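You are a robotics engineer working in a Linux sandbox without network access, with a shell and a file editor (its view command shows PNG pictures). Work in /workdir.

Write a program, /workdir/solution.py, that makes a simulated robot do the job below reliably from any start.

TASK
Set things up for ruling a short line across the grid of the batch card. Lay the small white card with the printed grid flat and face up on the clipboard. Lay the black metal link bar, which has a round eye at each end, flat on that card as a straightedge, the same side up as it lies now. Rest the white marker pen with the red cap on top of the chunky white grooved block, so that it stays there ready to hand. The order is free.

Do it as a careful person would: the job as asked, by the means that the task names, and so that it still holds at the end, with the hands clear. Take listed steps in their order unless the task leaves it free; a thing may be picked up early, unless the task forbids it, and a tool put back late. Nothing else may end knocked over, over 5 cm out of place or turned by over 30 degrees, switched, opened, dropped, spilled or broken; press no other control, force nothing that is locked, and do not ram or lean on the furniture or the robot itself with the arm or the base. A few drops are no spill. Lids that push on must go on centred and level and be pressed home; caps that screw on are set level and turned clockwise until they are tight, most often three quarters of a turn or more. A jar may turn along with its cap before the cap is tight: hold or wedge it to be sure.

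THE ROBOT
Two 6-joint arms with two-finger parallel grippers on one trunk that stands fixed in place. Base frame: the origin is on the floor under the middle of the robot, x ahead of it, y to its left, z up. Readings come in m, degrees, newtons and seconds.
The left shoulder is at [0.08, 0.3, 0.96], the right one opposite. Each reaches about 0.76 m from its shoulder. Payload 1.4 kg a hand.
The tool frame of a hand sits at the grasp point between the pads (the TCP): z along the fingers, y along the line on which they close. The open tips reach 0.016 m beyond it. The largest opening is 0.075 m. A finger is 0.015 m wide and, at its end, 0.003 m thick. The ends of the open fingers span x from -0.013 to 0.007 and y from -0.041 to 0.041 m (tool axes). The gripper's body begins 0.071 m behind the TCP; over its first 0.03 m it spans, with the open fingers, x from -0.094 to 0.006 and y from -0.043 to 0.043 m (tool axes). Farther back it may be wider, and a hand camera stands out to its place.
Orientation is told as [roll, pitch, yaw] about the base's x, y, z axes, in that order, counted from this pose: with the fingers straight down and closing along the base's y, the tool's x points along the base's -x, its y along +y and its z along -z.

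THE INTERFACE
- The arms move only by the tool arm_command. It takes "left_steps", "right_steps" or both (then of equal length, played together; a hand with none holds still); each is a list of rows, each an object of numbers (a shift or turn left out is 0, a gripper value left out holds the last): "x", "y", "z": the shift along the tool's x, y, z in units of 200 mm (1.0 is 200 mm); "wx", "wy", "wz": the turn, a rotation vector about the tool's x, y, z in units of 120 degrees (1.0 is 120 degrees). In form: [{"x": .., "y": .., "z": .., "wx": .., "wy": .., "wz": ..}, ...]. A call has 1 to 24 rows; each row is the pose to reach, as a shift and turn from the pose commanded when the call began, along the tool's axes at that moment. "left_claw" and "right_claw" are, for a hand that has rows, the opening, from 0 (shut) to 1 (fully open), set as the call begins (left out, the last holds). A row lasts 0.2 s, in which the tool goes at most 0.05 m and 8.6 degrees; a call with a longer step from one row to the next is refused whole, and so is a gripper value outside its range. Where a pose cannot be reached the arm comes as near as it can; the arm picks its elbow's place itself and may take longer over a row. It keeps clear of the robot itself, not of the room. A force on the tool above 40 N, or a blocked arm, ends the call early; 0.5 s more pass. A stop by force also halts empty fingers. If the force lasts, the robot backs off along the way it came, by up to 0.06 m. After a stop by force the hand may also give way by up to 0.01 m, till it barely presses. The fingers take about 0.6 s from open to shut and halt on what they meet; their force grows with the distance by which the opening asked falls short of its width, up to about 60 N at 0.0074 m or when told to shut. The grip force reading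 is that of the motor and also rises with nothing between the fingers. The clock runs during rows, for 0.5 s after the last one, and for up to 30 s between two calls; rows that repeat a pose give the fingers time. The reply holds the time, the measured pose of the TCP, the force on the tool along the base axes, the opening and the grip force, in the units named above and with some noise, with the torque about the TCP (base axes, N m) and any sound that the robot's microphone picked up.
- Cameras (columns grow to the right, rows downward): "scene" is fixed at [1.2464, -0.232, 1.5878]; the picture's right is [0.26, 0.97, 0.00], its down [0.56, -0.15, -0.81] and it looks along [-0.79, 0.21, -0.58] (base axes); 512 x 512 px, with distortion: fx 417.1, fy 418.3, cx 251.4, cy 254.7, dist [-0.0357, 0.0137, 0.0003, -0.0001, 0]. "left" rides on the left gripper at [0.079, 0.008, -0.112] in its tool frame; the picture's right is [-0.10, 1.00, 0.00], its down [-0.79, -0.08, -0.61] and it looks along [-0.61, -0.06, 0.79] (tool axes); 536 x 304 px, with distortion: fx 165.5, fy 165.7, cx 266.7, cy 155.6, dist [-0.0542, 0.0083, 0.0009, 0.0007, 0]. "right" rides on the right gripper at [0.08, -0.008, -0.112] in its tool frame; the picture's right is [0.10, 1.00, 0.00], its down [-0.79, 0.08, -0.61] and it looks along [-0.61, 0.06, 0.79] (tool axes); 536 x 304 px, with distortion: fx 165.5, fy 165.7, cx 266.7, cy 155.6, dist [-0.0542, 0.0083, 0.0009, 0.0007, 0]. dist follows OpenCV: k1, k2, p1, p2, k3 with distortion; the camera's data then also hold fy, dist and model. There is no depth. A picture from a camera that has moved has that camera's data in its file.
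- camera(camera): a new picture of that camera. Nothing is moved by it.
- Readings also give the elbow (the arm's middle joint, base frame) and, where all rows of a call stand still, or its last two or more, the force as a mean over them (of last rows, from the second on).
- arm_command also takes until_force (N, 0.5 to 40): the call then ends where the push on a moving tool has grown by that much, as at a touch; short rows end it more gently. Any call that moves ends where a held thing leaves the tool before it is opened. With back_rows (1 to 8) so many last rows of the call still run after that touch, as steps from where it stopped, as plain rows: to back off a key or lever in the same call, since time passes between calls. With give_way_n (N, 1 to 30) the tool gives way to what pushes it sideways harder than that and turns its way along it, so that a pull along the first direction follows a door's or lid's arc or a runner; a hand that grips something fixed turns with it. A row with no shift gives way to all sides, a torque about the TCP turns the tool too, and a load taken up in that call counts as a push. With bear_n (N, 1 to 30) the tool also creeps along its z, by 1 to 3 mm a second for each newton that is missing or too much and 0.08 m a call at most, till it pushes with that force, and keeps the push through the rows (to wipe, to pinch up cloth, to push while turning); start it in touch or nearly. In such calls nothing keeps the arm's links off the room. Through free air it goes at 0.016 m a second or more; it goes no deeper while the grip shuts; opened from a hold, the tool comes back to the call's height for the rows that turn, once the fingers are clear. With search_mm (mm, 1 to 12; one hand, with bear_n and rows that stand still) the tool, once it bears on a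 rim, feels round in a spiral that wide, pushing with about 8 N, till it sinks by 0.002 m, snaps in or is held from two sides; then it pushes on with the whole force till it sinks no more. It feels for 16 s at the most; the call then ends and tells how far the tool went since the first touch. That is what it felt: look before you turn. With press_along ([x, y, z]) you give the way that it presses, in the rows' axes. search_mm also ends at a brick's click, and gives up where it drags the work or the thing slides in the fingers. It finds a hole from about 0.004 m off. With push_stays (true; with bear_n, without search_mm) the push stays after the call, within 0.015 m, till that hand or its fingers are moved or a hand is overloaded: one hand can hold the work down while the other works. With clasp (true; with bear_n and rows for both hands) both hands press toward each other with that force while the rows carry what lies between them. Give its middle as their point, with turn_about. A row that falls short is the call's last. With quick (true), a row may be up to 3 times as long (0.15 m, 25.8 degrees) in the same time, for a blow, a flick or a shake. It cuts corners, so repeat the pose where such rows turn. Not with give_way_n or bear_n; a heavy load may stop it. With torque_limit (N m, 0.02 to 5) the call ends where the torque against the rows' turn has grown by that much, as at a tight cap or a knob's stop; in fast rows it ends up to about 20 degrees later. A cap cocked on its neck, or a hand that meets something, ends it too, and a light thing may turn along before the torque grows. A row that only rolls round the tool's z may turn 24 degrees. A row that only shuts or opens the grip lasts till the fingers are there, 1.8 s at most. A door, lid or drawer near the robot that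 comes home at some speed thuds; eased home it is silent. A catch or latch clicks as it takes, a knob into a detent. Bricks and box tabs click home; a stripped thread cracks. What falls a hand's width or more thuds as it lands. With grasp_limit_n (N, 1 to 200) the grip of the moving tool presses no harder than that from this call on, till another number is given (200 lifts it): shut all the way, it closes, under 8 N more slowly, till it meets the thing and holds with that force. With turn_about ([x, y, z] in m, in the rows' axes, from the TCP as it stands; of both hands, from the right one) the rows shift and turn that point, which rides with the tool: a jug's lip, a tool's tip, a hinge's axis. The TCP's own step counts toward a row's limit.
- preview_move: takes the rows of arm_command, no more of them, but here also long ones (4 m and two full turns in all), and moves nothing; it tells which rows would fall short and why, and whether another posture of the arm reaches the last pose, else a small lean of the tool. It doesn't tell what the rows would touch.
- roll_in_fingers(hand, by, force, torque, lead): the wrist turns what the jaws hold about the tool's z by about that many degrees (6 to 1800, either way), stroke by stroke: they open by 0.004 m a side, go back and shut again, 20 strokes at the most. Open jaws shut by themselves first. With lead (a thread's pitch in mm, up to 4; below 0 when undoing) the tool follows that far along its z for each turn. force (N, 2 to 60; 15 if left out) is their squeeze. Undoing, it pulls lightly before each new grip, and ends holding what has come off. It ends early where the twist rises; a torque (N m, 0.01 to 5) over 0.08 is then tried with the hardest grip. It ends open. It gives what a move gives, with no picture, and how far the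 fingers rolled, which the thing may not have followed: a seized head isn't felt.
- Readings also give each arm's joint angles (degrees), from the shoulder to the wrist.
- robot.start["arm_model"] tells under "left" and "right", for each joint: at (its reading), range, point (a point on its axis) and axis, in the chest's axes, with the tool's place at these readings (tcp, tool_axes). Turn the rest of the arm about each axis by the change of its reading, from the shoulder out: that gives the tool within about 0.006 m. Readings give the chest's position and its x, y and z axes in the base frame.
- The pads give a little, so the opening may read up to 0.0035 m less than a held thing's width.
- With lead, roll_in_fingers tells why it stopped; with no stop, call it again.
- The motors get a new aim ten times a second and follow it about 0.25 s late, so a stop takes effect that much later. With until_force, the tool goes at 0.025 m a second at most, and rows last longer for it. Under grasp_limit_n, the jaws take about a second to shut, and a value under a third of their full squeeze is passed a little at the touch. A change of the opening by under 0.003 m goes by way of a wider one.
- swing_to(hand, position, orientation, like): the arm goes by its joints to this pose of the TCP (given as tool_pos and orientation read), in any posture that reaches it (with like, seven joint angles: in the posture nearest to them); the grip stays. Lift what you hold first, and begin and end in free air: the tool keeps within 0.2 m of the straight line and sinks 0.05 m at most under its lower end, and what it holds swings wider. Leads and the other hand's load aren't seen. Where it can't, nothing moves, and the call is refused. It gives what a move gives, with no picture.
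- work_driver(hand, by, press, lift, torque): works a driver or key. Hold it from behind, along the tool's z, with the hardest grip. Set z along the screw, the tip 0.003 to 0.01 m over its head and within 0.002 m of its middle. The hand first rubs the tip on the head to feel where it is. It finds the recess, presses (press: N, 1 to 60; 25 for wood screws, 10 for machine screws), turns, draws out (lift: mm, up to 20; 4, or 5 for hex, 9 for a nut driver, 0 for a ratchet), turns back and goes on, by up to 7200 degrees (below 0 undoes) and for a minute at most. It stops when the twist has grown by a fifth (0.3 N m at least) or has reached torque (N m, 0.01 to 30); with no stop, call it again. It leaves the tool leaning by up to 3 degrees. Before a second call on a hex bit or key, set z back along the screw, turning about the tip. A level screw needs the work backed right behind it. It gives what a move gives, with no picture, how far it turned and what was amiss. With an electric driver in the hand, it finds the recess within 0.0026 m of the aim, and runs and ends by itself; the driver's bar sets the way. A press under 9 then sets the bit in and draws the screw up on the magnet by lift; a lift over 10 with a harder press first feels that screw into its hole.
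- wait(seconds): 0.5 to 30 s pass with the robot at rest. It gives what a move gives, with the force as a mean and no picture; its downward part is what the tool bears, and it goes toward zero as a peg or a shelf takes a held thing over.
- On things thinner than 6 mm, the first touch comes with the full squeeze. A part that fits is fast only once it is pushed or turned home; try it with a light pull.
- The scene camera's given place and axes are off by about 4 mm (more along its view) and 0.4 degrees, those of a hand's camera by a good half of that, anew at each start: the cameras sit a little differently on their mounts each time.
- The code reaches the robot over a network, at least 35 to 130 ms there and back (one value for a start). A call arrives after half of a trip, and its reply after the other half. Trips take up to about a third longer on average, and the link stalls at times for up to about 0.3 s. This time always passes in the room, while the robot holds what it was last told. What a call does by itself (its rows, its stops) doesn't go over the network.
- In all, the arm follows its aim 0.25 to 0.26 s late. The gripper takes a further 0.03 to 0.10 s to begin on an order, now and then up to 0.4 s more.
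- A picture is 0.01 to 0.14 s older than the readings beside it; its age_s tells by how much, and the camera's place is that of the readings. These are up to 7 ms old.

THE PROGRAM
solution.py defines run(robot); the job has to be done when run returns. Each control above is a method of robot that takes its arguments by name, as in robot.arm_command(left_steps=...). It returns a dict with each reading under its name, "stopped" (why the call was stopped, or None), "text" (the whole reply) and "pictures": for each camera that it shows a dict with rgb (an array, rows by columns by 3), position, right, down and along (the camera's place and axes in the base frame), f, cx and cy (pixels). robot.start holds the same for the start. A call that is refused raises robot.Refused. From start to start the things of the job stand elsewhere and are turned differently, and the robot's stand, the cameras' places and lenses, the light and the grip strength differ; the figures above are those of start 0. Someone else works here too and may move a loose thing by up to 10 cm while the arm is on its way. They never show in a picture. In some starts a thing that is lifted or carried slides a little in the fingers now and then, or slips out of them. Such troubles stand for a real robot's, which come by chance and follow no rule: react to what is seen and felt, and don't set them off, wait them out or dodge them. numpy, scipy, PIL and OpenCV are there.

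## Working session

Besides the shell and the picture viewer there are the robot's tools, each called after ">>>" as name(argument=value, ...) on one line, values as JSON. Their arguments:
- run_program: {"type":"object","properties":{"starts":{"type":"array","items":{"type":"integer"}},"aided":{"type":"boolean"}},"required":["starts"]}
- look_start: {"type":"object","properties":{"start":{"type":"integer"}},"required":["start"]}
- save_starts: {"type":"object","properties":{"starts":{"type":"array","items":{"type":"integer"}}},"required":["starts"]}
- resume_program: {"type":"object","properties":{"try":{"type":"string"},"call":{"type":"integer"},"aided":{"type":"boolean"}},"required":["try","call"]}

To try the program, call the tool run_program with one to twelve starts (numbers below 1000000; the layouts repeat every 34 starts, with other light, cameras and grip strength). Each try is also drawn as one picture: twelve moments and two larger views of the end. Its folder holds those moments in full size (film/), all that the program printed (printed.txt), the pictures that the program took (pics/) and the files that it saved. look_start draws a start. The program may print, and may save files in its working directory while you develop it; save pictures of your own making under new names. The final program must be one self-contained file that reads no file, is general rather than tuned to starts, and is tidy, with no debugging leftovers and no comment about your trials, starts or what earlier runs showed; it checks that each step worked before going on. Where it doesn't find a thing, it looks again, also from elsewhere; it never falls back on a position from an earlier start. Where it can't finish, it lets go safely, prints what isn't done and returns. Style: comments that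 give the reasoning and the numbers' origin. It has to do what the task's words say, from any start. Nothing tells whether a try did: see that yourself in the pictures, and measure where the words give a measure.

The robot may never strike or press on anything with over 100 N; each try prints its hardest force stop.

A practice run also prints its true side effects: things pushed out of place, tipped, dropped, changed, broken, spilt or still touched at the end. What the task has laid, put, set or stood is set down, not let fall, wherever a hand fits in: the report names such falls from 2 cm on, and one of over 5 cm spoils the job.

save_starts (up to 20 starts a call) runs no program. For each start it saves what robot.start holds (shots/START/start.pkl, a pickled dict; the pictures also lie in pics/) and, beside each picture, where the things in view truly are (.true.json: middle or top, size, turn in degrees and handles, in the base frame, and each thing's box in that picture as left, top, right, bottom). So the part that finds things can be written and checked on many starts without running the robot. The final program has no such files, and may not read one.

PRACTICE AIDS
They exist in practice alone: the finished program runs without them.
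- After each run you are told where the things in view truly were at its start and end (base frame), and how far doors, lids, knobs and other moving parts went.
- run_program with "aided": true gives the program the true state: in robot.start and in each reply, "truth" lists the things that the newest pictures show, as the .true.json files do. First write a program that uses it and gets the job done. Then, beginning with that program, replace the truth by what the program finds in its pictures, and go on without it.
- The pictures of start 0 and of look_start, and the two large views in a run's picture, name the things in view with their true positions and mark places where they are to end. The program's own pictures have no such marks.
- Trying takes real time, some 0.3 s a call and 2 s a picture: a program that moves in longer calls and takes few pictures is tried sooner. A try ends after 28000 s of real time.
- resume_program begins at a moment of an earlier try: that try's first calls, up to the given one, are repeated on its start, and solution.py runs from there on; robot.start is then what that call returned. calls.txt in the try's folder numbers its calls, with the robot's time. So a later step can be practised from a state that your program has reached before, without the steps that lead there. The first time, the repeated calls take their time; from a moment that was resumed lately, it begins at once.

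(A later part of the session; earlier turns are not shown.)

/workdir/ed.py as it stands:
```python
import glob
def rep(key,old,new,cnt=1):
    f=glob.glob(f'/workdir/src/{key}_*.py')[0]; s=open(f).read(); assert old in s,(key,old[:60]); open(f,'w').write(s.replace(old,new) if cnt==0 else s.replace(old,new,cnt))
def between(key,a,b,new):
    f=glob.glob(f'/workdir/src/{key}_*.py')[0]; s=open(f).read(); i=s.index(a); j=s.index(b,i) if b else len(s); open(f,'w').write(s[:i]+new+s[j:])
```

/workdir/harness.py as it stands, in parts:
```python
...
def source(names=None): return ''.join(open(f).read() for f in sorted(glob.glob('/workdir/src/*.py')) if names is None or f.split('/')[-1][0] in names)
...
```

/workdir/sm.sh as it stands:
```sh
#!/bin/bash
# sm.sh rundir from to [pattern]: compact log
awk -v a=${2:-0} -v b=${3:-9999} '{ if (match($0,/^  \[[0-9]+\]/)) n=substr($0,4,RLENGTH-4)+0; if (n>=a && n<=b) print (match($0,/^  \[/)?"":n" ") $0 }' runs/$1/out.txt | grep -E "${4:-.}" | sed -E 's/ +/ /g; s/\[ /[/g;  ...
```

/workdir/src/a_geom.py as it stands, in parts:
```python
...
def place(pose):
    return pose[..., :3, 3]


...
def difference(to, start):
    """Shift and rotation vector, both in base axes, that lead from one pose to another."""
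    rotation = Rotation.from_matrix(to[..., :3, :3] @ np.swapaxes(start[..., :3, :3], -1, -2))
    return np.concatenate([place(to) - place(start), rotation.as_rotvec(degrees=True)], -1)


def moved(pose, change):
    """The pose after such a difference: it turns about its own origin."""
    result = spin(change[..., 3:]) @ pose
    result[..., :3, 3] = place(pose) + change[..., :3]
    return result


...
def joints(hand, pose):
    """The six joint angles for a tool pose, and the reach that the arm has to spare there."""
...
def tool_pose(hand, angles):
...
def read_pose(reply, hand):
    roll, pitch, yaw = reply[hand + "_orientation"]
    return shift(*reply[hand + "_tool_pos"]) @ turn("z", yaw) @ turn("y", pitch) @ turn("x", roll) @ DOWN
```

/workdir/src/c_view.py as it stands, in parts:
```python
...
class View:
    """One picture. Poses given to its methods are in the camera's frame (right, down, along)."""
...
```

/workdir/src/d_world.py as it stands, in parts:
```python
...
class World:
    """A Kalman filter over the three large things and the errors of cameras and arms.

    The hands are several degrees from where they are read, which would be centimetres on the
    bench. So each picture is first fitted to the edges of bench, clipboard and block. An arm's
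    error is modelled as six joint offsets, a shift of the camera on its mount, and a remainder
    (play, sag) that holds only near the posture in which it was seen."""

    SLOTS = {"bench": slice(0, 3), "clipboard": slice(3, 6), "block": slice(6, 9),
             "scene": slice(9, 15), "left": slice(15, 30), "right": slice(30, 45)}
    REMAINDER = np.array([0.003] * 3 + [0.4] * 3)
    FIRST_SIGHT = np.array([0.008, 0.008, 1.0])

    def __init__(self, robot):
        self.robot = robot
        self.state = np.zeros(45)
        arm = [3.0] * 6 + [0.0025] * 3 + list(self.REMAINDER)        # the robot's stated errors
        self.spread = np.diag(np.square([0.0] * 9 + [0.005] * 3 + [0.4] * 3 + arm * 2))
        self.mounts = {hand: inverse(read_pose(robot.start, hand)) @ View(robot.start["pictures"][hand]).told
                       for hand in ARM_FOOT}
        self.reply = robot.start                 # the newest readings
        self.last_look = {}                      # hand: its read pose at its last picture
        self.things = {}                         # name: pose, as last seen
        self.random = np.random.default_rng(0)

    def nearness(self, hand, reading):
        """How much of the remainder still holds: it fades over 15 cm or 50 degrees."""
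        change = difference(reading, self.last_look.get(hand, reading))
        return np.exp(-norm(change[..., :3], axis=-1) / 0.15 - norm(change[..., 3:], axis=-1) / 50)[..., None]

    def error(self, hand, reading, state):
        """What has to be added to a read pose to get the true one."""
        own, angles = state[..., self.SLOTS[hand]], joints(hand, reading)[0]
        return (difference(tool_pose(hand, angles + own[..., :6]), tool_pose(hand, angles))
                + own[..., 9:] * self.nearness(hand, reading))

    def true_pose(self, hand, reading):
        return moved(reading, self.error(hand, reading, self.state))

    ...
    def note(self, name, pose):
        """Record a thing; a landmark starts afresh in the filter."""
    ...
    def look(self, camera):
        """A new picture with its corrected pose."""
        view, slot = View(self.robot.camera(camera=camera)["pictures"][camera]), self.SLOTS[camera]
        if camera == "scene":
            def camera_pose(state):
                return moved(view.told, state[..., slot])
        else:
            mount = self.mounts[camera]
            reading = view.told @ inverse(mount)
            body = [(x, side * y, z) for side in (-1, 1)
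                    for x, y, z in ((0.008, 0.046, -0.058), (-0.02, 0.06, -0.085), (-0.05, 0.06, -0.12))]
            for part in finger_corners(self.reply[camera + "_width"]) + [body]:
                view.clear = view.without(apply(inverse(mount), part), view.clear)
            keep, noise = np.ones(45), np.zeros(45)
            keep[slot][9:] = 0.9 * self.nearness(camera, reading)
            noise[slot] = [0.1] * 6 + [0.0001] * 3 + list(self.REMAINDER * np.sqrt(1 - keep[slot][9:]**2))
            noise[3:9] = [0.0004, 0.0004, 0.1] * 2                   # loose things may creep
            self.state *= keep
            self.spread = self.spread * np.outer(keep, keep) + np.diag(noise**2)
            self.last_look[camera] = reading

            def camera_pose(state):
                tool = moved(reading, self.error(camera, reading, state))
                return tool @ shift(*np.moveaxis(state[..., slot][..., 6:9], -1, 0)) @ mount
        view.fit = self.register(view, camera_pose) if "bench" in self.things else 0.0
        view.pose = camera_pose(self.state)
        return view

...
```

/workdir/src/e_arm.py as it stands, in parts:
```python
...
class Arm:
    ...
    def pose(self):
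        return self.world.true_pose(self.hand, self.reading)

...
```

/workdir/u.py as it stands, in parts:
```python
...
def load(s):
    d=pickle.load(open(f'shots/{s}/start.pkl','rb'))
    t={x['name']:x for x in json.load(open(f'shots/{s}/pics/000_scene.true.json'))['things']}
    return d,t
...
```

View /workdir/v/a.png

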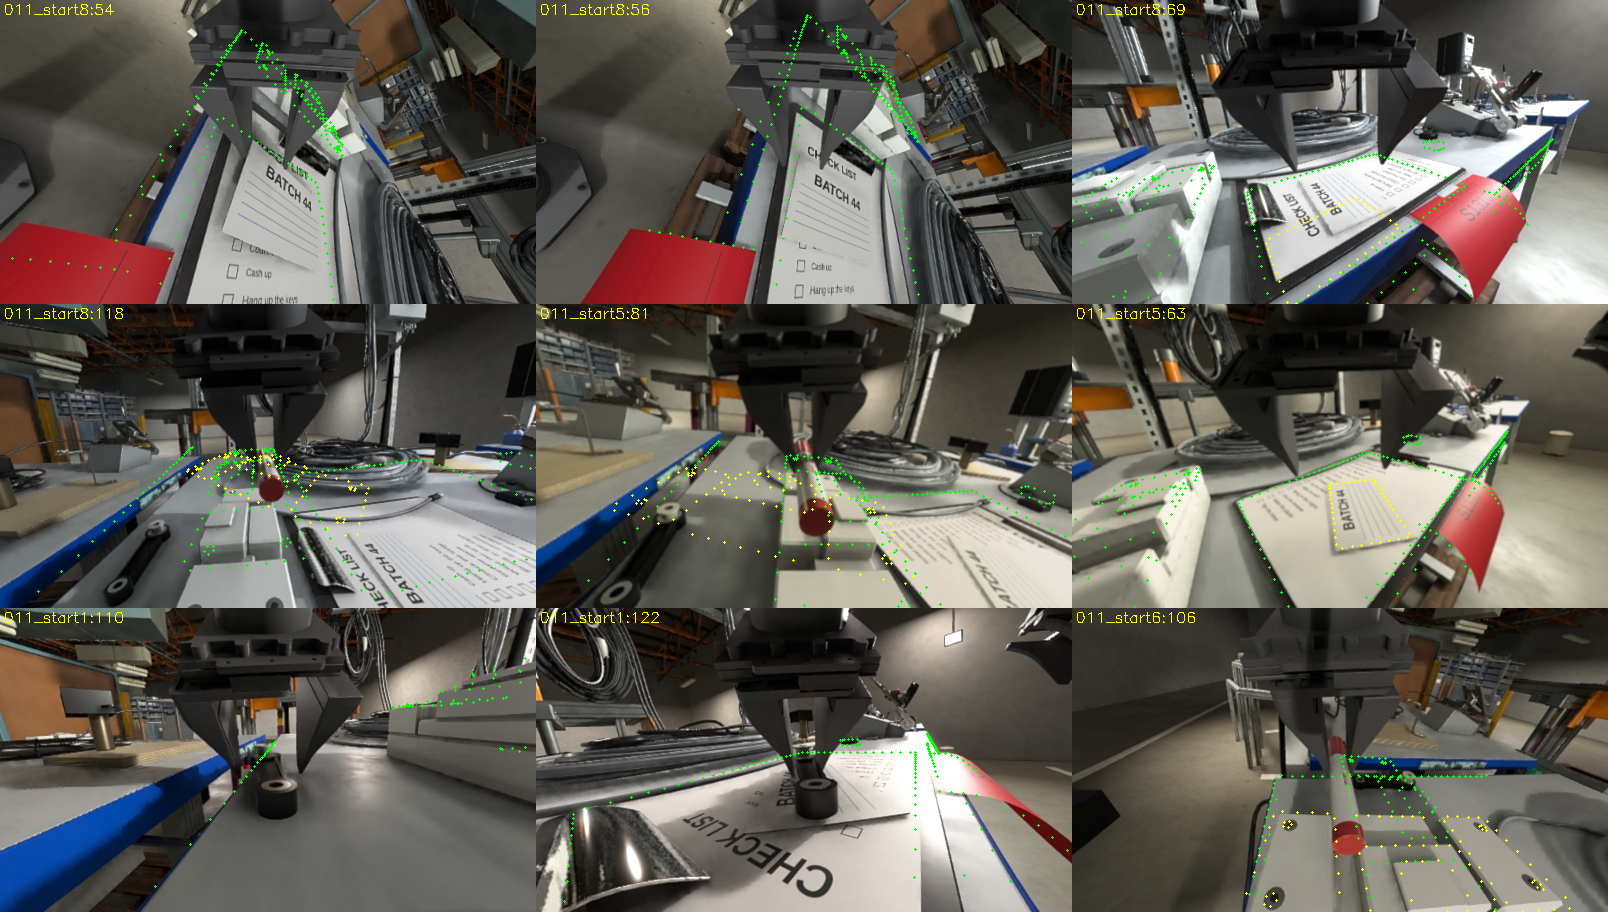

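```bash
cd /workdir && cat > t5.py <<'E'
from harness import *
exec(source('abcd'))
for r in sys.argv[1:]:
    L=pickle.load(open(f'{r}/log.pkl','rb')); st=L[0][2]
    mounts={h:inverse(read_pose(st,h))@View(st['pictures'][h]).told for h in ARM_FOOT}; last=st; o=[]; N_=0
    for i,(n,k,rep) in enumerate(L):
        if n=='arm_command': last=rep
        if n=='camera' and k['camera']!='scene':
            c=k['camera']; p=rep['pictures'][c]; rd=View(p).told@inverse(mounts[c]); e=difference(rd,read_pose(last,c)); N_+=1
            if norm(e[3:])>.35 or k['fit']<.36: o.append(f"{i}: f{k['fit']:.2f} {norm(e[:3])*1e3:.0f}mm {norm(e[3:]):.1f}d a{p['age_s']:.2f} sp{joints(c,rd)[1]*1e3:.0f}")
    print(r[-7:],N_,' | '.join(o[:16]))
E
python3 t5.py runs/011_start[1578]; ./sm.sh 011_start8 46 58
```

```text
_start1 40 53: f0.55 4mm 0.5d a0.03 sp3 | 110: f0.31 1mm 0.1d a0.02 sp24 | 114: f0.35 1mm 0.1d a0.02 sp16 | 122: f0.26 1mm 0.1d a0.03 sp40 | 124: f0.26 1mm 0.0d a0.02 sp40
_start5 39 35: f0.35 1mm 0.1d a0.11 sp368 | 50: f0.34 1mm 0.1d a0.11 sp122 | 63: f0.35 2mm 0.3d a0.12 sp20 | 65: f0.48 4mm 0.6d a0.13 sp20 | 81: f0.20 1mm 0.1d a0.12 sp4
_start7 66 99: f0.50 3mm 0.4d a0.05 sp26
_start8 56 54: f0.12 2mm 0.2d a0.08 sp3 | 69: f0.21 2mm 0.3d a0.07 sp10 | 74: f0.30 1mm 0.2d a0.09 sp7 | 82: f0.19 2mm 0.3d a0.08 sp33 | 86: f0.19 2mm 0.2d a0.07 sp44 | 90: f0.18 2mm 0.3d a0.09 sp39 | 96: f0.31 1mm 0.2d a0.08 sp5 | 98: f0.16 1mm 0.1d a0.10 sp63 | 102: f0.23 2mm 0.2d a0.10 sp46 | 118: f0.20 1mm 0.1d a0.08 sp3 | 133: f0.08 2mm 0.2d a0.08 sp52 | 135: f0.12 2mm 0.3d a0.08 sp56 | 138: f0.33 1mm 0.1d a0.07 sp59 | 140: f0.23 2mm 0.1d a0.09 sp59 | 143: f0.35 1mm 0.1d a0.07 sp61
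 [46] 75s carry_card/settle/nudge n1 [535 58 970] lead [-0 -1 -8] 0 F [0 1 2] w 1 51 
 [47] look right fit 0.53
47 TRUE card=[0.601, 0.024, 0.957] y-4 t18
 [48] 76s carry_card/nudge n4 [537 55 945] lead [-2 0 -9] 0 F [0 -3 2] w 1 52 
 [49] 77s carry_card/settle/nudge n1 [534 57 943] lead [-1 0 -7] 0 F [-2 -2 2] w 1 51 
 [50] look right fit 0.58
50 TRUE card=[0.597, 0.032, 0.927] y-4 t18
 [51] 79s carry_card/grip n4 [535 55 944] lead [-1 0 -7] 0 F [0 -1 2] w 12 0 
 [52] look right fit 0.61
52 TRUE card=[0.597, 0.032, 0.922] y-4 t16
 [53] 82s carry_card/nudge n11 [550 66 955] lead [-6 -7 -33] 5 F [-10 -10 2] w 30 0 
 [54] look right fit 0.12
54 TRUE card=[0.599, 0.031, 0.912] y-5 t6
 [55] 85s carry_card/nudge n6 [508 52 918] lead [-10 -3 -12] 3 F [10 11 4] w 30 0 
 [56] look right fit 0.39
56 TRUE card=[0.598, 0.03, 0.906] y-4 t0
 [57] 86s carry_card/move n3 [509 44 969] lead [-0 0 -0] 0 F [6 9 3] w 30 0 
 [58] 90s look_at/travel/move n13 [533 28 990] lead [-0 0 9] 1 F [-3 -3 -3] w 74 0 
```

```bash
cd /workdir && cat > t6.py <<'E'
import os; os.environ['OMP_NUM_THREADS']=os.environ['OPENBLAS_NUM_THREADS']='1'
from harness import *
exec(source('abcd'))
class R:
    def camera(s,camera): return s.r
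r,hand=sys.argv[1:3]
L=pickle.load(open(f'runs/{r}/log.pkl','rb')); rb=R(); rb.start=L[0][2]
World.REMAINDER=np.array([.005]*3+[1.2]*3)
w=World(rb); o=[]
for i,(n,k,rep) in enumerate(L[:int(sys.argv[3])]):
    if n=='arm_command': w.reply=rep
    if n=='camera' and k['camera'] in('scene',hand):
        if 'block' not in k['things']: continue
        if not w.things:
            for m in('bench','clipboard','block'): w.note(m,k['things'][m])
        rb.r=rep; v=w.look(k['camera'])
        if k['camera']==hand:
            e=difference(v.pose,k['pose']); a=joints(hand,v.told@inverse(w.mounts[hand]))[0]; b=joints(hand,v.pose@inverse(w.mounts[hand]))[0]; t=difference(v.pose,v.told)
            print(i,f"{k['fit']:.2f}>{v.fit:.2f}",(e[:3]*1e3).round().astype(int),e[3:],a.round().astype(int),t[3:])
print(w.state[w.SLOTS[hand]][:6],np.sqrt(np.diag(w.spread))[w.SLOTS[hand]][:6])
E
python3 t6.py 011_start8 left 119 | sed 's/  */ /g'
```

```text
62 0.56>0.63 [ 7 1 -6] [-0.5 -1.4 0.3] [-12 37 43 75 0 -1] [-0.9 -4.6 -2.1]
64 0.57>0.63 [ 6 2 -6] [-1.3 -1.2 0.6] [-16 40 49 79 2 72] [-2.3 -4.3 -2.1]
67 0.54>0.55 [ 9 5 -7] [-0.2 -1.2 0.3] [ -3 40 50 78 -1 -74] [-1.1 -5. -2.4]
69 0.21>0.48 [ 1 -5 -22] [ 0.3 -0.3 0.9] [-27 49 37 61 1 -2] [-1.1 -3.4 -1.9]
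71 0.51>0.55 [10 2 -4] [-0.3 -0.7 0.7] [-33 53 34 66 4 83] [-1.8 -2.7 -2.2]
74 0.30>0.32 [ 8 3 -8] [-0. -0.5 0.8] [ 6 50 33 63 1 -1] [ 0.4 -3.4 -2.1]
76 0.68>0.70 [ 5 0 -2] [-0.2 -0.7 0.9] [-2 45 53 45 6 82] [ 0.1 -3.4 -2.3]
78 0.50>0.55 [ 8 -1 -4] [ 0. -1.2 0.6] [ 3 46 42 65 0 0] [-0.1 -4.4 -2.4]
80 0.49>0.55 [ 8 -2 -6] [ 0.3 -1.7 0.8] [ 2 48 36 69 0 0] [ 0.2 -5. -2.2]
82 0.19>0.47 [ -5 -3 -16] [-0.3 -0.9 0.5] [ 0 43 55 55 1 -2] [-0.5 -4.1 -2.5]
84 0.50>0.54 [ 6 -2 -5] [ 0.3 -1.4 0.9] [ 2 48 34 69 1 -1] [ 0.2 -4.8 -2. ]
86 0.19>0.55 [ -2 -1 -15] [0.7 0.1 0.9] [ 0 40 62 50 1 -2] [ 0.5 -3.1 -1.9]
88 0.42>0.37 [ 2 1 -11] [0.6 0.3 1.5] [ 2 49 34 70 0 0] [ 0.3 -3.7 -0.9]
90 0.18>0.57 [ -6 -2 -21] [0.8 0.8 0.7] [ 0 42 59 54 2 -2] [ 0.3 -2.9 -1.9]
92 0.51>0.57 [ 5 0 -4] [-0. -0.7 0.8] [ 2 47 39 68 0 0] [-0.2 -4.1 -1.9]
94 0.53>0.57 [ 6 -1 -2] [ 0.2 -0.6 1. ] [ 0 41 60 51 2 -2] [ 0.2 -4.3 -2.2]
96 0.31>0.62 [4 2 1] [-0.2 -3.6 0.9] [ 0 50 30 78 1 -2] [-0.4 -7.1 -2.2]
98 0.16>0.15 [ 2 1 -3] [-0.2 -2.3 0.9] [ 0 33 71 38 1 -2] [ 0.2 -5.8 -2.1]
100 0.51>0.65 [ 2 -1 -8] [ 0.3 -2.4 0.7] [ 0 48 33 76 1 -2] [-0.1 -6.8 -2.2]
102 0.23>0.57 [ -1 -2 -15] [0.7 0.1 0.9] [ 0 40 63 50 1 -2] [ 0.5 -4. -2. ]
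104 0.55>0.58 [ 4 0 -5] [ 0.2 -1. 0.9] [ 2 47 37 69 0 0] [ 0.1 -4.8 -2.3]
106 0.53>0.56 [ 6 -1 -2] [ 0.2 -0.6 1. ] [ 0 41 60 51 1 -2] [ 0.2 -4.5 -2.2]
114 0.53>0.60 [ 4 -2 0] [-0. -1. 1.] [ 0 42 66 42 2 -4] [ 0.3 -4.9 -2.2]
118 0.20>0.19 [ 5 -2 -3] [-0.2 -0.9 1. ] [-13 53 26 72 7 -12] [-0.9 -4.5 -2.1]
[-0.3 -5.2 8.2 -7.7 -0.8 1.6] [0.5 0.9 1.3 0.9 0.6 0.7]
```

```bash
cd /workdir && cp src/d_world.py v/d_old.py && cat > e2.py <<'E'
from ed import *
between('d','    def nearness(','    def true_pose(','''    def nearness(self, hand, reading):
        """For each joint, how much of its last seen play still holds: a few degrees' turn can undo it."""
        angles, last = (joints(hand, pose)[0] for pose in (reading, self.last_look.get(hand, reading)))
        return np.exp(-abs(angles - last) / 15 - norm(angles - last, axis=-1, keepdims=True) / 60)

    def error(self, hand, reading, state):
        """What has to be added to a read pose to get the true one."""
        own, angles = state[..., self.SLOTS[hand]], joints(hand, reading)[0]
        offsets = own[..., :6] + own[..., 9:] * self.nearness(hand, reading)
        return difference(tool_pose(hand, angles + offsets), tool_pose(hand, angles))

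''')
rep('d','REMAINDER = np.array([0.003] * 3 + [0.4] * 3)','PLAY = np.array([0.5, 0.9, 1.2, 1.0, 0.7, 0.7])      # degrees, from the shoulder to the wrist')
rep('d','self.REMAINDER','self.PLAY',0)
rep('d','keep[slot][9:] = 0.9 *','keep[slot][9:] = 0.5 *')
E
python3 e2.py; cat > t6.py <<'E'
import os; os.environ['OMP_NUM_THREADS']=os.environ['OPENBLAS_NUM_THREADS']='1'
from harness import *
exec(source('abcd'))
class R:
    def camera(s,camera): return s.r
r,hand=sys.argv[1:3]
L=pickle.load(open(f'runs/{r}/log.pkl','rb')); rb=R(); rb.start=L[0][2]
w=World(rb); o=[]; cmd=read_pose(rb.start,hand)
for i,(n,k,rep) in enumerate(L[:int(sys.argv[3])]):
    if n=='arm_command':
        w.reply=rep
        if hand+'_steps' in k:
            P=[cmd]+[cmd@moved(np.eye(4),np.array(list(x.values()))*np.repeat([.2,120],3)) for x in k[hand+'_steps']]; cmd=P[-1]; A=joints(hand,np.array(P))[0]
            z=A[0].copy()
            for a in A: z=np.clip(z,a-2,a+2)
            mv=A[-1]-z
    if n=='camera' and k['camera'] in('scene',hand):
        if 'block' not in k['things']: continue
        if not w.things:
            for m in('bench','clipboard','block'): w.note(m,k['things'][m])
        rb.r=rep; v=w.look(k['camera'])
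        if k['camera']==hand:
            a=joints(hand,v.told@inverse(w.mounts[hand]))[0]; s=w.state[w.SLOTS[hand]]
            print(i,f"{k['fit']:.2f}>{v.fit:.2f}",'off',s[:6]+s[9:],'lead',(joints(hand,cmd)[0]-a)[:4],'mv',mv[:4].round().astype(int),'dz',round(place(v.pose-v.told)[2]*1e3))
print(w.state[w.SLOTS[hand]][:6],np.sqrt(np.diag(w.spread))[w.SLOTS[hand]][:6])
E
python3 t6.py 011_start8 left 119 | sed 's/  */ /g'
```

```text
62 0.56>0.61 off [-0.8 -2.4 2.2 -3.6 -0.5 1.1] lead [ 0. -0.2 1.7 -1.4] mv [-2 2 -2 2] dz 2
64 0.57>0.62 off [-0.3 -3. 3. -4.2 -1. 1.5] lead [ 0. 0. 0.6 -0.5] mv [-2 2 2 2] dz 6
67 0.54>0.55 off [-0.5 -3.4 3.8 -4.8 -1.3 1.6] lead [ 0.1 -0.4 0.2 -0.1] mv [2 0 0 0] dz 8
69 0.21>0.42 off [-1.3 -2.1 4.4 -4.2 0.2 0.3] lead [-0.1 1.2 -1.7 1.4] mv [-2 0 2 -2] dz -5
71 0.51>0.54 off [-0.4 -2.6 3.6 -4.3 -0.6 1.5] lead [ 0. 1.1 -2.3 1.5] mv [-2 2 -2 2] dz 7
74 0.30>0.50 off [-0.1 -0.2 5.4 -3.6 0.1 1.2] lead [ 0.2 2.2 -2.1 1.9] mv [ 0 2 2 -2] dz -22
76 0.68>0.69 off [-0.4 -2.3 2.5 -4. -0.8 1.9] lead [-0.2 -0.2 -1. 0.5] mv [-2 -2 2 -2] dz 11
78 0.50>0.54 off [-0.2 -2.4 3. -4.2 -0.9 1.3] lead [ 0.3 -0.5 -0.3 0.4] mv [ 2 0 -2 2] dz 0
80 0.49>0.52 off [ 0.1 -2.4 3.1 -3.9 -1. 1.3] lead [-0.2 1. -1.5 1.1] mv [-1 2 -2 2] dz 0
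82 0.19>0.50 off [-0. -1.9 5.1 -3.9 -1.1 1.7] lead [-0.2 0.8 -1.9 1.2] mv [-2 -2 2 -2] dz -11
84 0.50>0.51 off [-0.1 -2.6 3.4 -4.4 -1.1 1.4] lead [ 0.3 0.2 0.9 -0.1] mv [ 2 2 -2 2] dz 0
86 0.19>0.53 off [-0.1 -2.2 5.5 -4.7 -1. 1.8] lead [-0.2 -0.3 -1. -0.3] mv [-2 -2 2 -2] dz -11
88 0.42>0.51 off [-0.2 -3.2 3.1 -5.5 -1. 1.6] lead [ 0.1 -0.5 1.5 -0.9] mv [ 2 2 -2 2] dz 5
90 0.18>0.55 off [-0.1 -2.4 6.1 -5. -1.1 1.9] lead [-0.2 -0.1 -1.8 0.5] mv [-2 -2 2 -2] dz -12
92 0.51>0.56 off [-0. -3. 4.4 -5.2 -1.2 1.7] lead [ 0.2 0. 0.5 -0.1] mv [ 2 2 -2 2] dz -1
94 0.53>0.56 off [ 0. -2.7 4.8 -5.9 -1. 2. ] lead [-0.2 -1.1 0.3 -1.1] mv [-2 -2 2 -2] dz -6
96 0.31>0.58 off [ 0. -3.7 3.4 -6.1 -1. 2. ] lead [-0.2 -0.6 0.9 -0.3] mv [ 0 1 -1 1] dz 5
98 0.16>0.41 off [ 0.1 -1.5 8.7 -3.6 -0.9 1.1] lead [-0.2 1.8 -0.5 1.1] mv [ 0 -2 2 -2] dz -29
100 0.51>0.61 off [-0. -3.7 4.1 -6.1 -1.1 2. ] lead [-0.1 -0.3 1.1 -0.5] mv [ 0 2 -2 2] dz 3
102 0.23>0.57 off [-0.1 -2.8 5.8 -5.9 -0.9 2. ] lead [-0.1 0. -1. -0.2] mv [ 0 -2 2 -2] dz -9
104 0.55>0.58 off [ 0. -3.4 5. -5.6 -1.3 1.9] lead [0.1 0.7 0.4 0.1] mv [ 2 2 -2 2] dz -1
106 0.53>0.55 off [-0. -3.1 5. -6.1 -1. 2. ] lead [-0.3 -0.3 -1.5 0.3] mv [-2 -2 2 -2] dz -5
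114 0.53>0.60 off [-0.2 -3. 4.1 -6.3 -0.8 2.1] lead [-0. 1. 1. -1.1] mv [ 0 0 1 -1] dz -1
118 0.20>0.29 off [-0.1 -3. 5.1 -5.6 -0.9 1.9] lead [-0.1 -0.2 0.9 -1.1] mv [-2 2 -2 1] dz -2
[-0.1 -3. 5.1 -5.6 -0.9 1.8] [0.5 0.7 1.1 0.6 0.4 0.5]
```

```bash
cd /workdir && sed -n '80,83p' runs/011_start8/calls.txt | cut -c1-100; cat > solution.py <<'E'
import pickle,numpy as np,cv2
def run(robot):
    ref=None
    for i in range(10):
        p=robot.camera(camera='left')['pictures']['left']; g=cv2.cvtColor(np.asarray(p['rgb']),cv2.COLOR_RGB2GRAY)
        if ref is None: ref=g; pts=cv2.goodFeaturesToTrack(g[:130],60,.01,8)
        q,s,_=cv2.calcOpticalFlowPyrLK(ref,g,pts,None)
        print(np.median((q-pts)[s[:,0]>0,0],0).round(1),(np.array(p['position'])*1000).round(1),np.degrees(np.arcsin(p['along'][2])).round(2),p['age_s'])
        if i>4: r=robot.wait(seconds=.5); print('   ',r['time_s'],r['left_joint angles'],r['left_ft_force'])
E
```

```text
80 143.8 s camera
81 145.8 s arm_command
82 145.9 s camera
83 148.8 s arm_command
```

>>> resume_program(try="011_start8", call=81)

```text
start 8: the program ran to its end; ended at 152 s after 15 calls; force stops 0; side effects: none; picture: runs/012_start8/film.png
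truly, at the start (base frame, m): index card middle [0.575, -0.338, 0.901], turned 32.0 degrees; clipboard middle [0.636, -0.013, 0.91], turned 2.0 degrees; link arm middle [0.653, 0.348, 0.907], turned 5.0 degrees; marker pen middle [0.62, 0.3, 0.909], turned 0.0 degrees; white nest block middle [0.633, 0.212, 0.935], turned -2.0 degrees; near fixture clamp middle [0.587, -0.537, 1.013], turned to 31.0 degrees (shut 0.0, open 95.0); black link arm bush middle [0.696, 0.352, 0.92], slid to 0.0 (shut 0.0, open 0.01); near fixture swing stop middle [0.72, -0.413, 1.043], turned to -90.0 degrees (shut -90.0, open 0.0); red tag middle [0.493, -0.095, 0.879], turned 0.0 degrees; sensor lead middle [0.781, -0.5, 0.931]; thin grey lead middle [0.794, 0.127, 0.906]
truly, at the end (base frame, m): index card middle [0.595, 0.027, 0.906], turned -3.0 degrees; clipboard middle [0.632, -0.016, 0.91], turned 3.0 degrees; link arm middle [0.653, 0.348, 0.907], turned 5.0 degrees; marker pen middle [0.62, 0.3, 0.909], turned 0.0 degrees; white nest block middle [0.633, 0.212, 0.935], turned -2.0 degrees; black link arm bush middle [0.696, 0.352, 0.92], slid to 0.0 (shut 0.0, open 0.01); thin grey lead middle [0.792, 0.124, 0.906]; red tag middle [0.493, -0.095, 0.879], turned 0.0 degrees; near fixture clamp middle [0.587, -0.537, 1.013], turned to 31.0 degrees (shut 0.0, open 95.0); near fixture swing stop middle [0.72, -0.413, 1.043], turned to -90.0 degrees (shut -90.0, open 0.0); round sensor connector middle [0.731, -0.183, 0.91], turned 8.0 degrees
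truly, parts that move: near fixture clamp turns from 0 (shut) to 95 (open) degrees: 31 at the start, 31 to 31 on the way, 31 at the end; black link arm bush slides from 0 (shut) to 10 (open) mm: 0 at the start, 0 to 0 on the way, 0 at the end; near fixture swing stop turns from -90 (shut) to 0 (open) degrees: -90 at the start, -90 to -90 on the way, -90 at the end
[0. 0.] [ 457.5  301.4 1008.7] -25.23 0.098
[-0. -0.] [ 456.1  301.5 1006.4] -25.86 0.097
[-0.1 -0. ] [ 455.   301.5 1005.3] -26.19 0.091
[-0.2 -0.3] [ 454.5  301.3 1004.5] -26.38 0.074
[-1.2 -5.4] [ 454.6  301.3 1004.7] -26.34 0.087
[-2.3 -9.6] [ 455.   301.5 1005. ] -26.26 0.08
    147.3 [0.4, 43.0, 0.0, 54.2, 55.6, 91.4, 2.5] [-3.3, 1.7, -1.9]
[ -2.1 -34.5] [ 458.3  301.4 1010.8] -24.99 0.09
    148.4 [0.4, 43.0, 0.0, 54.2, 55.6, 91.4, 2.5] [-3.5, -0.1, -0.7]
[ -2.7 -35.1] [ 458.3  301.3 1010.8] -24.98 0.078
    149.5 [0.4, 43.0, 0.0, 54.2, 55.6, 91.4, 2.5] [-4.1, -0.1, -2.3]
[ -2.1 -34.2] [ 458.3  301.3 1010.8] -24.98 0.098
    150.6 [0.4, 43.0, 0.0, 54.2, 55.6, 91.4, 2.5] [-3.2, 0.7, -1.5]
[ -2.6 -34.3] [ 458.3  301.2 1010.8] -24.98 0.085
    151.7 [0.4, 43.0, 0.0, 54.2, 55.6, 91.4, 2.5] [-3.5, 0.1, -1.3]
```

```bash
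cd /workdir && cat > solution.py <<'E'
import sys; sys.path.insert(0,'/workdir')
import harness
exec(harness.source())
def run(robot):
    def series(n):
        prev=None; tot=0; o=[]; z=[]
        for i in range(n):
            p=robot.camera(camera='left')['pictures']['left']; g=cv2.cvtColor(np.asarray(p['rgb']),cv2.COLOR_RGB2GRAY)
            if prev is not None:
                pts=cv2.goodFeaturesToTrack(prev[:130],60,.01,8); q,s,_=cv2.calcOpticalFlowPyrLK(prev,g,pts,None); tot+=np.median((q-pts)[s[:,0]>0,0],0)[1]
            prev=g; o.append(tot); z.append(p['position'][2]*1000)
        print(np.round(np.array(o)-o[-1]).astype(int),np.round(np.array(z)-z[-1]).astype(int))
    series(14)
    R=read_pose(robot.start,'left')[:3,:3]
    def go(zs): 
        r=robot.arm_command(left_steps=[dict(zip('xyz',(R.T@[0,0,z]/.2).tolist())) for z in zs]); print(r['time_s'],end=' ')
    ease=lambda n:(1-np.cos(np.arange(1,n+1)/n*np.pi))/2
    go(.05*ease(7)); series(10)
    go(-.05*ease(7)); series(10)
    go([.025,.05]); series(12)
    go([-.025,-.05]); series(12)
E
```

```text
(no output)
```

>>> resume_program(try="011_start8", call=81)

```text
start 8: the program ran to its end; ended at 155 s after 62 calls; force stops 0; side effects: none; picture: runs/013_start8/film.png
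truly, at the start (base frame, m): index card middle [0.575, -0.338, 0.901], turned 32.0 degrees; clipboard middle [0.636, -0.013, 0.91], turned 2.0 degrees; link arm middle [0.653, 0.348, 0.907], turned 5.0 degrees; marker pen middle [0.62, 0.3, 0.909], turned 0.0 degrees; white nest block middle [0.633, 0.212, 0.935], turned -2.0 degrees; near fixture clamp middle [0.587, -0.537, 1.013], turned to 31.0 degrees (shut 0.0, open 95.0); black link arm bush middle [0.696, 0.352, 0.92], slid to 0.0 (shut 0.0, open 0.01); near fixture swing stop middle [0.72, -0.413, 1.043], turned to -90.0 degrees (shut -90.0, open 0.0); red tag middle [0.493, -0.095, 0.879], turned 0.0 degrees; sensor lead middle [0.781, -0.5, 0.931]; thin grey lead middle [0.794, 0.127, 0.906]
truly, at the end (base frame, m): index card middle [0.595, 0.027, 0.906], turned -3.0 degrees; clipboard middle [0.632, -0.016, 0.91], turned 3.0 degrees; link arm middle [0.653, 0.348, 0.907], turned 5.0 degrees; marker pen middle [0.62, 0.3, 0.909], turned 0.0 degrees; white nest block middle [0.633, 0.212, 0.935], turned -2.0 degrees; black link arm bush middle [0.696, 0.352, 0.92], slid to 0.0 (shut 0.0, open 0.01); thin grey lead middle [0.792, 0.124, 0.906]; red tag middle [0.493, -0.095, 0.879], turned 0.0 degrees; near fixture clamp middle [0.587, -0.537, 1.013], turned to 31.0 degrees (shut 0.0, open 95.0); near fixture swing stop middle [0.72, -0.413, 1.043], turned to -90.0 degrees (shut -90.0, open 0.0); round sensor connector middle [0.731, -0.183, 0.91], turned 8.0 degrees
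truly, parts that move: near fixture clamp turns from 0 (shut) to 95 (open) degrees: 31 at the start, 31 to 31 on the way, 31 at the end; black link arm bush slides from 0 (shut) to 10 (open) mm: 0 at the start, 0 to 0 on the way, 0 at the end; near fixture swing stop turns from -90 (shut) to 0 (open) degrees: -90 at the start, -90 to -90 on the way, -90 at the end
[32 32 32 32 32 27 23 21 16 14  9  3  1  0] [-2 -3 -4 -5 -6 -6 -6 -6 -5 -3 -1  0  0  0]
148.6 [-10 -10 -10 -10 -10  -9  -7  -5  -3   0] [0 0 1 1 0 0 0 0 0 0]
151.1 [17 16 15 14 13 10  9  5  2  0] [1 0 0 0 0 0 0 0 0 0]
152.5 [-2 -2 -2 -2 -3 -3 -3 -2 -1  0  0  0] [10  9  8  7  5  4  2  0 -1 -2 -2  0]
154.1 [-4 -4 -4 -3 -3 -3 -3 -3 -3 -1 -1  0] [0 1 2 3 4 5 5 6 5 3 1 0]
```

```bash
cd /workdir && python3 - <<'E'
s=open('solution.py').read()
s=s.replace("            prev=g;","            import time; time.sleep(.15)\n            prev=g;").replace("series(14)","series(12)").replace("series(10)","series(15)")
s=s.replace("    go([.025,.05])","    go(.05*ease(20)); series(12)\n    go(-.05*ease(20)); series(12)\n    go([.025,.05])")
open('solution.py','w').write(s)
E
```

```text
(no output)
```

>>> resume_program(try="011_start8", call=81)

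```text
start 8: the program ran to its end; ended at 179 s after 96 calls; force stops 0; side effects: none; picture: runs/014_start8/film.png
truly, at the start (base frame, m): index card middle [0.575, -0.338, 0.901], turned 32.0 degrees; clipboard middle [0.636, -0.013, 0.91], turned 2.0 degrees; link arm middle [0.653, 0.348, 0.907], turned 5.0 degrees; marker pen middle [0.62, 0.3, 0.909], turned 0.0 degrees; white nest block middle [0.633, 0.212, 0.935], turned -2.0 degrees; near fixture clamp middle [0.587, -0.537, 1.013], turned to 31.0 degrees (shut 0.0, open 95.0); black link arm bush middle [0.696, 0.352, 0.92], slid to 0.0 (shut 0.0, open 0.01); near fixture swing stop middle [0.72, -0.413, 1.043], turned to -90.0 degrees (shut -90.0, open 0.0); red tag middle [0.493, -0.095, 0.879], turned 0.0 degrees; sensor lead middle [0.781, -0.5, 0.931]; thin grey lead middle [0.794, 0.127, 0.906]
truly, at the end (base frame, m): index card middle [0.595, 0.027, 0.906], turned -3.0 degrees; clipboard middle [0.632, -0.016, 0.91], turned 3.0 degrees; link arm middle [0.653, 0.348, 0.907], turned 5.0 degrees; marker pen middle [0.62, 0.3, 0.909], turned 0.0 degrees; white nest block middle [0.633, 0.212, 0.935], turned -2.0 degrees; black link arm bush middle [0.696, 0.352, 0.92], slid to 0.0 (shut 0.0, open 0.01); thin grey lead middle [0.792, 0.124, 0.906]; red tag middle [0.493, -0.095, 0.879], turned 0.0 degrees; near fixture clamp middle [0.587, -0.537, 1.013], turned to 31.0 degrees (shut 0.0, open 95.0); near fixture swing stop middle [0.72, -0.413, 1.043], turned to -90.0 degrees (shut -90.0, open 0.0); round sensor connector middle [0.731, -0.183, 0.91], turned 8.0 degrees
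truly, parts that move: near fixture clamp turns from 0 (shut) to 95 (open) degrees: 31 at the start, 31 to 31 on the way, 31 at the end; black link arm bush slides from 0 (shut) to 10 (open) mm: 0 at the start, 0 to 0 on the way, 0 at the end; near fixture swing stop turns from -90 (shut) to 0 (open) degrees: -90 at the start, -90 to -90 on the way, -90 at the end
[35 35 18  1  0  0  0  0  0  0  0  0] [-2 -6 -5  0  0  0  0  0  0  0  0  0]
150.3 [-33 -34 -26 -25 -17  -9  -2   0   0   0   0   0   0   0   0] [2 2 2 2 1 2 0 0 0 0 0 0 0 0 0]
155.3 [42 33 22 11  1  0  0  0  0  0  0  0  0  0  0] [-2 -1 -2 -2  0  0  0  0  0  0  0  0  0  0  0]
162.9 [0 0 0 0 0 0 0 0 0 0 0 0] [0 0 0 0 0 0 0 0 0 0 0 0]
169.9 [0 0 0 0 0 0 0 0 0 0 0 0] [0 0 0 0 0 0 0 0 0 0 0 0]
173.2 [-36 -36 -34 -35 -41 -37 -28 -20 -12  -5   0   0] [ 6  2 -5 -3  2  1  1  1  1  1  0  0]
176.6 [48 50 53 56 55 47 37 27 16  6  0  0] [-3  0  2 -2 -1 -1 -1 -1 -1 -1  0  0]
```

```bash
cd /workdir && ls runs/014_start8/pics | sed -n '1,3p;$p'; python3 - <<'E'
import glob,cv2,numpy as np
f=sorted(glob.glob('/workdir/runs/014_start8/pics/*left.png')); print(len(f))
f=f[-90:]
ims=[cv2.imread(f[i])[::-1,::-1] for i in (66,70,77,78,82,89)]
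cv2.imwrite('/workdir/v/a.png',np.vstack([np.hstack(ims[:3]),np.hstack(ims[3:])]))
E
```

```text
105_left.json
105_left.png
106_left.json
203_left.png
90
```

View /workdir/v/a.png

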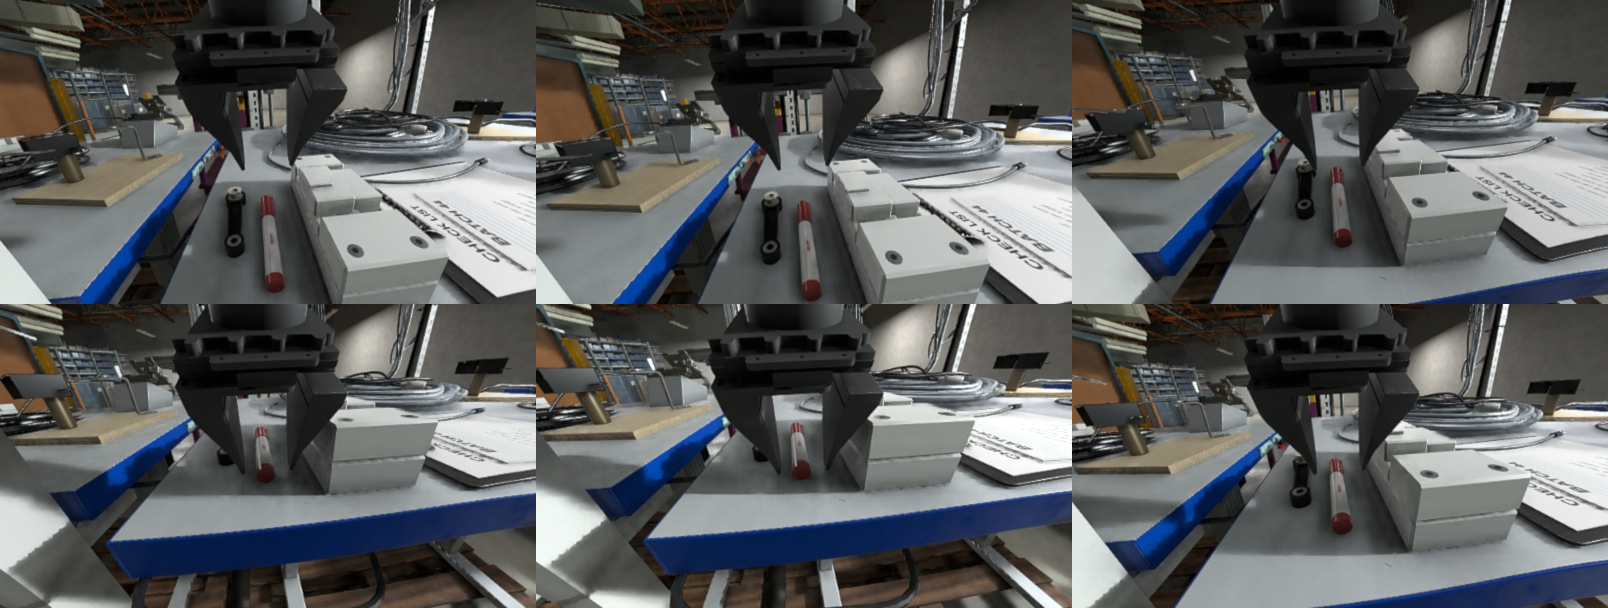

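```bash
cd /workdir && cat > t7.py <<'E'
import os,json; os.environ['OMP_NUM_THREADS']=os.environ['OPENBLAS_NUM_THREADS']='1'
from harness import *
exec(source('abc')); exec(open('v/d_old.py').read().replace('2500','9000').replace('[:9]]]','[:20]]]'))
class R:
    def camera(s,camera): return s.r
L=pickle.load(open('runs/011_start8/log.pkl','rb')); rb=R(); rb.start=L[0][2]; w=World(rb)
for i,(n,k,rep) in enumerate(L[:82]):
    if n=='arm_command': w.reply=rep
    if n=='camera' and i in(4,62,64,67,76,78):
        if not w.things:
            for m in('bench','clipboard','block'): w.note(m,k['things'][m])
        rb.r=rep; w.look(k['camera'])
f=sorted(glob.glob('/workdir/runs/014_start8/pics/*left.png'))[-90:]; S=w.state.copy(),w.spread.copy(); World.REMAINDER=np.array([.02,.004,.02,.4,1,.4])
for i in(0,2,11,12,16,26,27,29,41,42,54,66,70,73,77,78,82,85,89):
    p=json.load(open(f[i][:-3]+'json')); p['rgb']=cv2.imread(f[i])[...,::-1]; rb.r={'pictures':{'left':p}}; w.state,w.spread=S[0].copy(),S[1].copy(); w.last_look['left']=np.eye(4)
    v=w.look('left'); e=difference(v.pose,v.told); m=inverse(w.mounts['left']); a=joints('left',v.told@m)[0]
    print(i,round(v.fit,2),place(v.told@m)*1e3,e[:3]*1e3,e[3:],a[1:4],(joints('left',v.pose@m)[0]-a)[1:4])
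E
python3 t7.py | sed 's/  */ /g'
```

```text
0 0.52 [580.2 298.8 945.8] [-11.3 2.8 -16.4] [ 0.2 -2.7 -2.3] [42.8 55. 55.2] [-5.9 13.1 -9.9]
2 0.52 [576.7 298.9 941.3] [-2.6 3.4 -6.4] [-0.1 -4.7 -2.4] [42.8 55.8 55.4] [-5.1 9.1 -8.7]
11 0.53 [581.2 298.7 948.4] [ 0.6 3.7 -1.2] [-0.2 -4.3 -1.9] [42.9 54.4 55.5] [-3.9 6.1 -6.5]
12 0.35 [579.2 298.8 992. ] [2.9 2.2 1.9] [-0.2 -4.2 -2.4] [51.2 28.6 74.9] [-4.7 7.4 -6.9]
16 0.57 [582.4 298.6 992.5] [0. 4.2 1.1] [-0.1 -6.6 -2.2] [51.7 27.7 74.7] [ -9.6 15.9 -12.9]
26 0.58 [581.2 298.7 990.4] [-6.1 4.5 -5.6] [-0.4 -4.4 -2.3] [51.4 28.6 74.4] [-10.1 18.7 -13. ]
27 0.56 [574.7 299.3 941. ] [-15. 1.3 -19.6] [ 0.2 -2.1 -2.2] [43.2 54.9 56.5] [ -6.3 14.6 -10.4]
29 0.53 [575.4 299.3 941.7] [ -7.4 2.1 -11.1] [ 0.1 -3.7 -2.3] [43.3 54.7 56.5] [-5.7 11.4 -9.4]
41 0.55 [577.1 299.4 944.2] [-0.1 2.9 -2.3] [-0.3 -4.6 -2.2] [43.2 54.4 56.5] [-4.3 7. -7.2]
42 0.57 [582.3 298. 996.7] [-5.7 5.2 -5.2] [-0.3 -4.7 -2.5] [50.4 29.3 73.6] [-10.1 18.5 -13.1]
54 0.55 [581.9 297.9 948.8] [ 0.4 3.4 -1.2] [-0.3 -4.3 -1.9] [44.1 52. 57.3] [-4.1 6.4 -6.7]
66 0.54 [580.4 297.4 996.4] [ 8.6 4.5 14.1] [-0.4 -6.8 -1.9] [50.9 28.2 74.8] [-2. -1.1 -3.7]
70 0.46 [582.5 297.5 991.2] [ 6.9 7.3 24.3] [-0.7 -7.3 -2.1] [51.9 27.5 74.8] [ 1.4 -10.6 1.8]
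73 0.57 [583. 297.6 990.7] [0.3 3.7 2.8] [-0.2 -6.9 -2.1] [52.1 27.3 74.8] [ -9.7 15.7 -12.9]
77 0.6 [581.7 297.4 988.6] [-6.3 4.3 -5.9] [-0.3 -4.3 -2.2] [51.9 28.2 74.6] [-10.2 19. -13.1]
78 0.52 [583.1 297.6 950.8] [-29.9 0. -25. ] [-0.1 -2.7 -2.5] [43.1 53.6 55.7] [-10.8 22.8 -14.8]
82 0.47 [578.1 297.8 950.9] [-21.7 1.5 -32.2] [-0. -3.1 -2.4] [42.4 54.6 56.1] [ -8.8 21.2 -15.6]
85 0.52 [578.3 297.8 951.1] [ -9.4 2.7 -13.7] [ 0.2 -3.2 -2.4] [42.4 54.6 56.1] [-6. 12.5 -9.8]
89 0.56 [579.9 297.8 953.3] [-0.4 3.1 -1.8] [-0.2 -4.6 -2.1] [42.4 54.1 56. ] [-4.5 7.1 -7.3]
```

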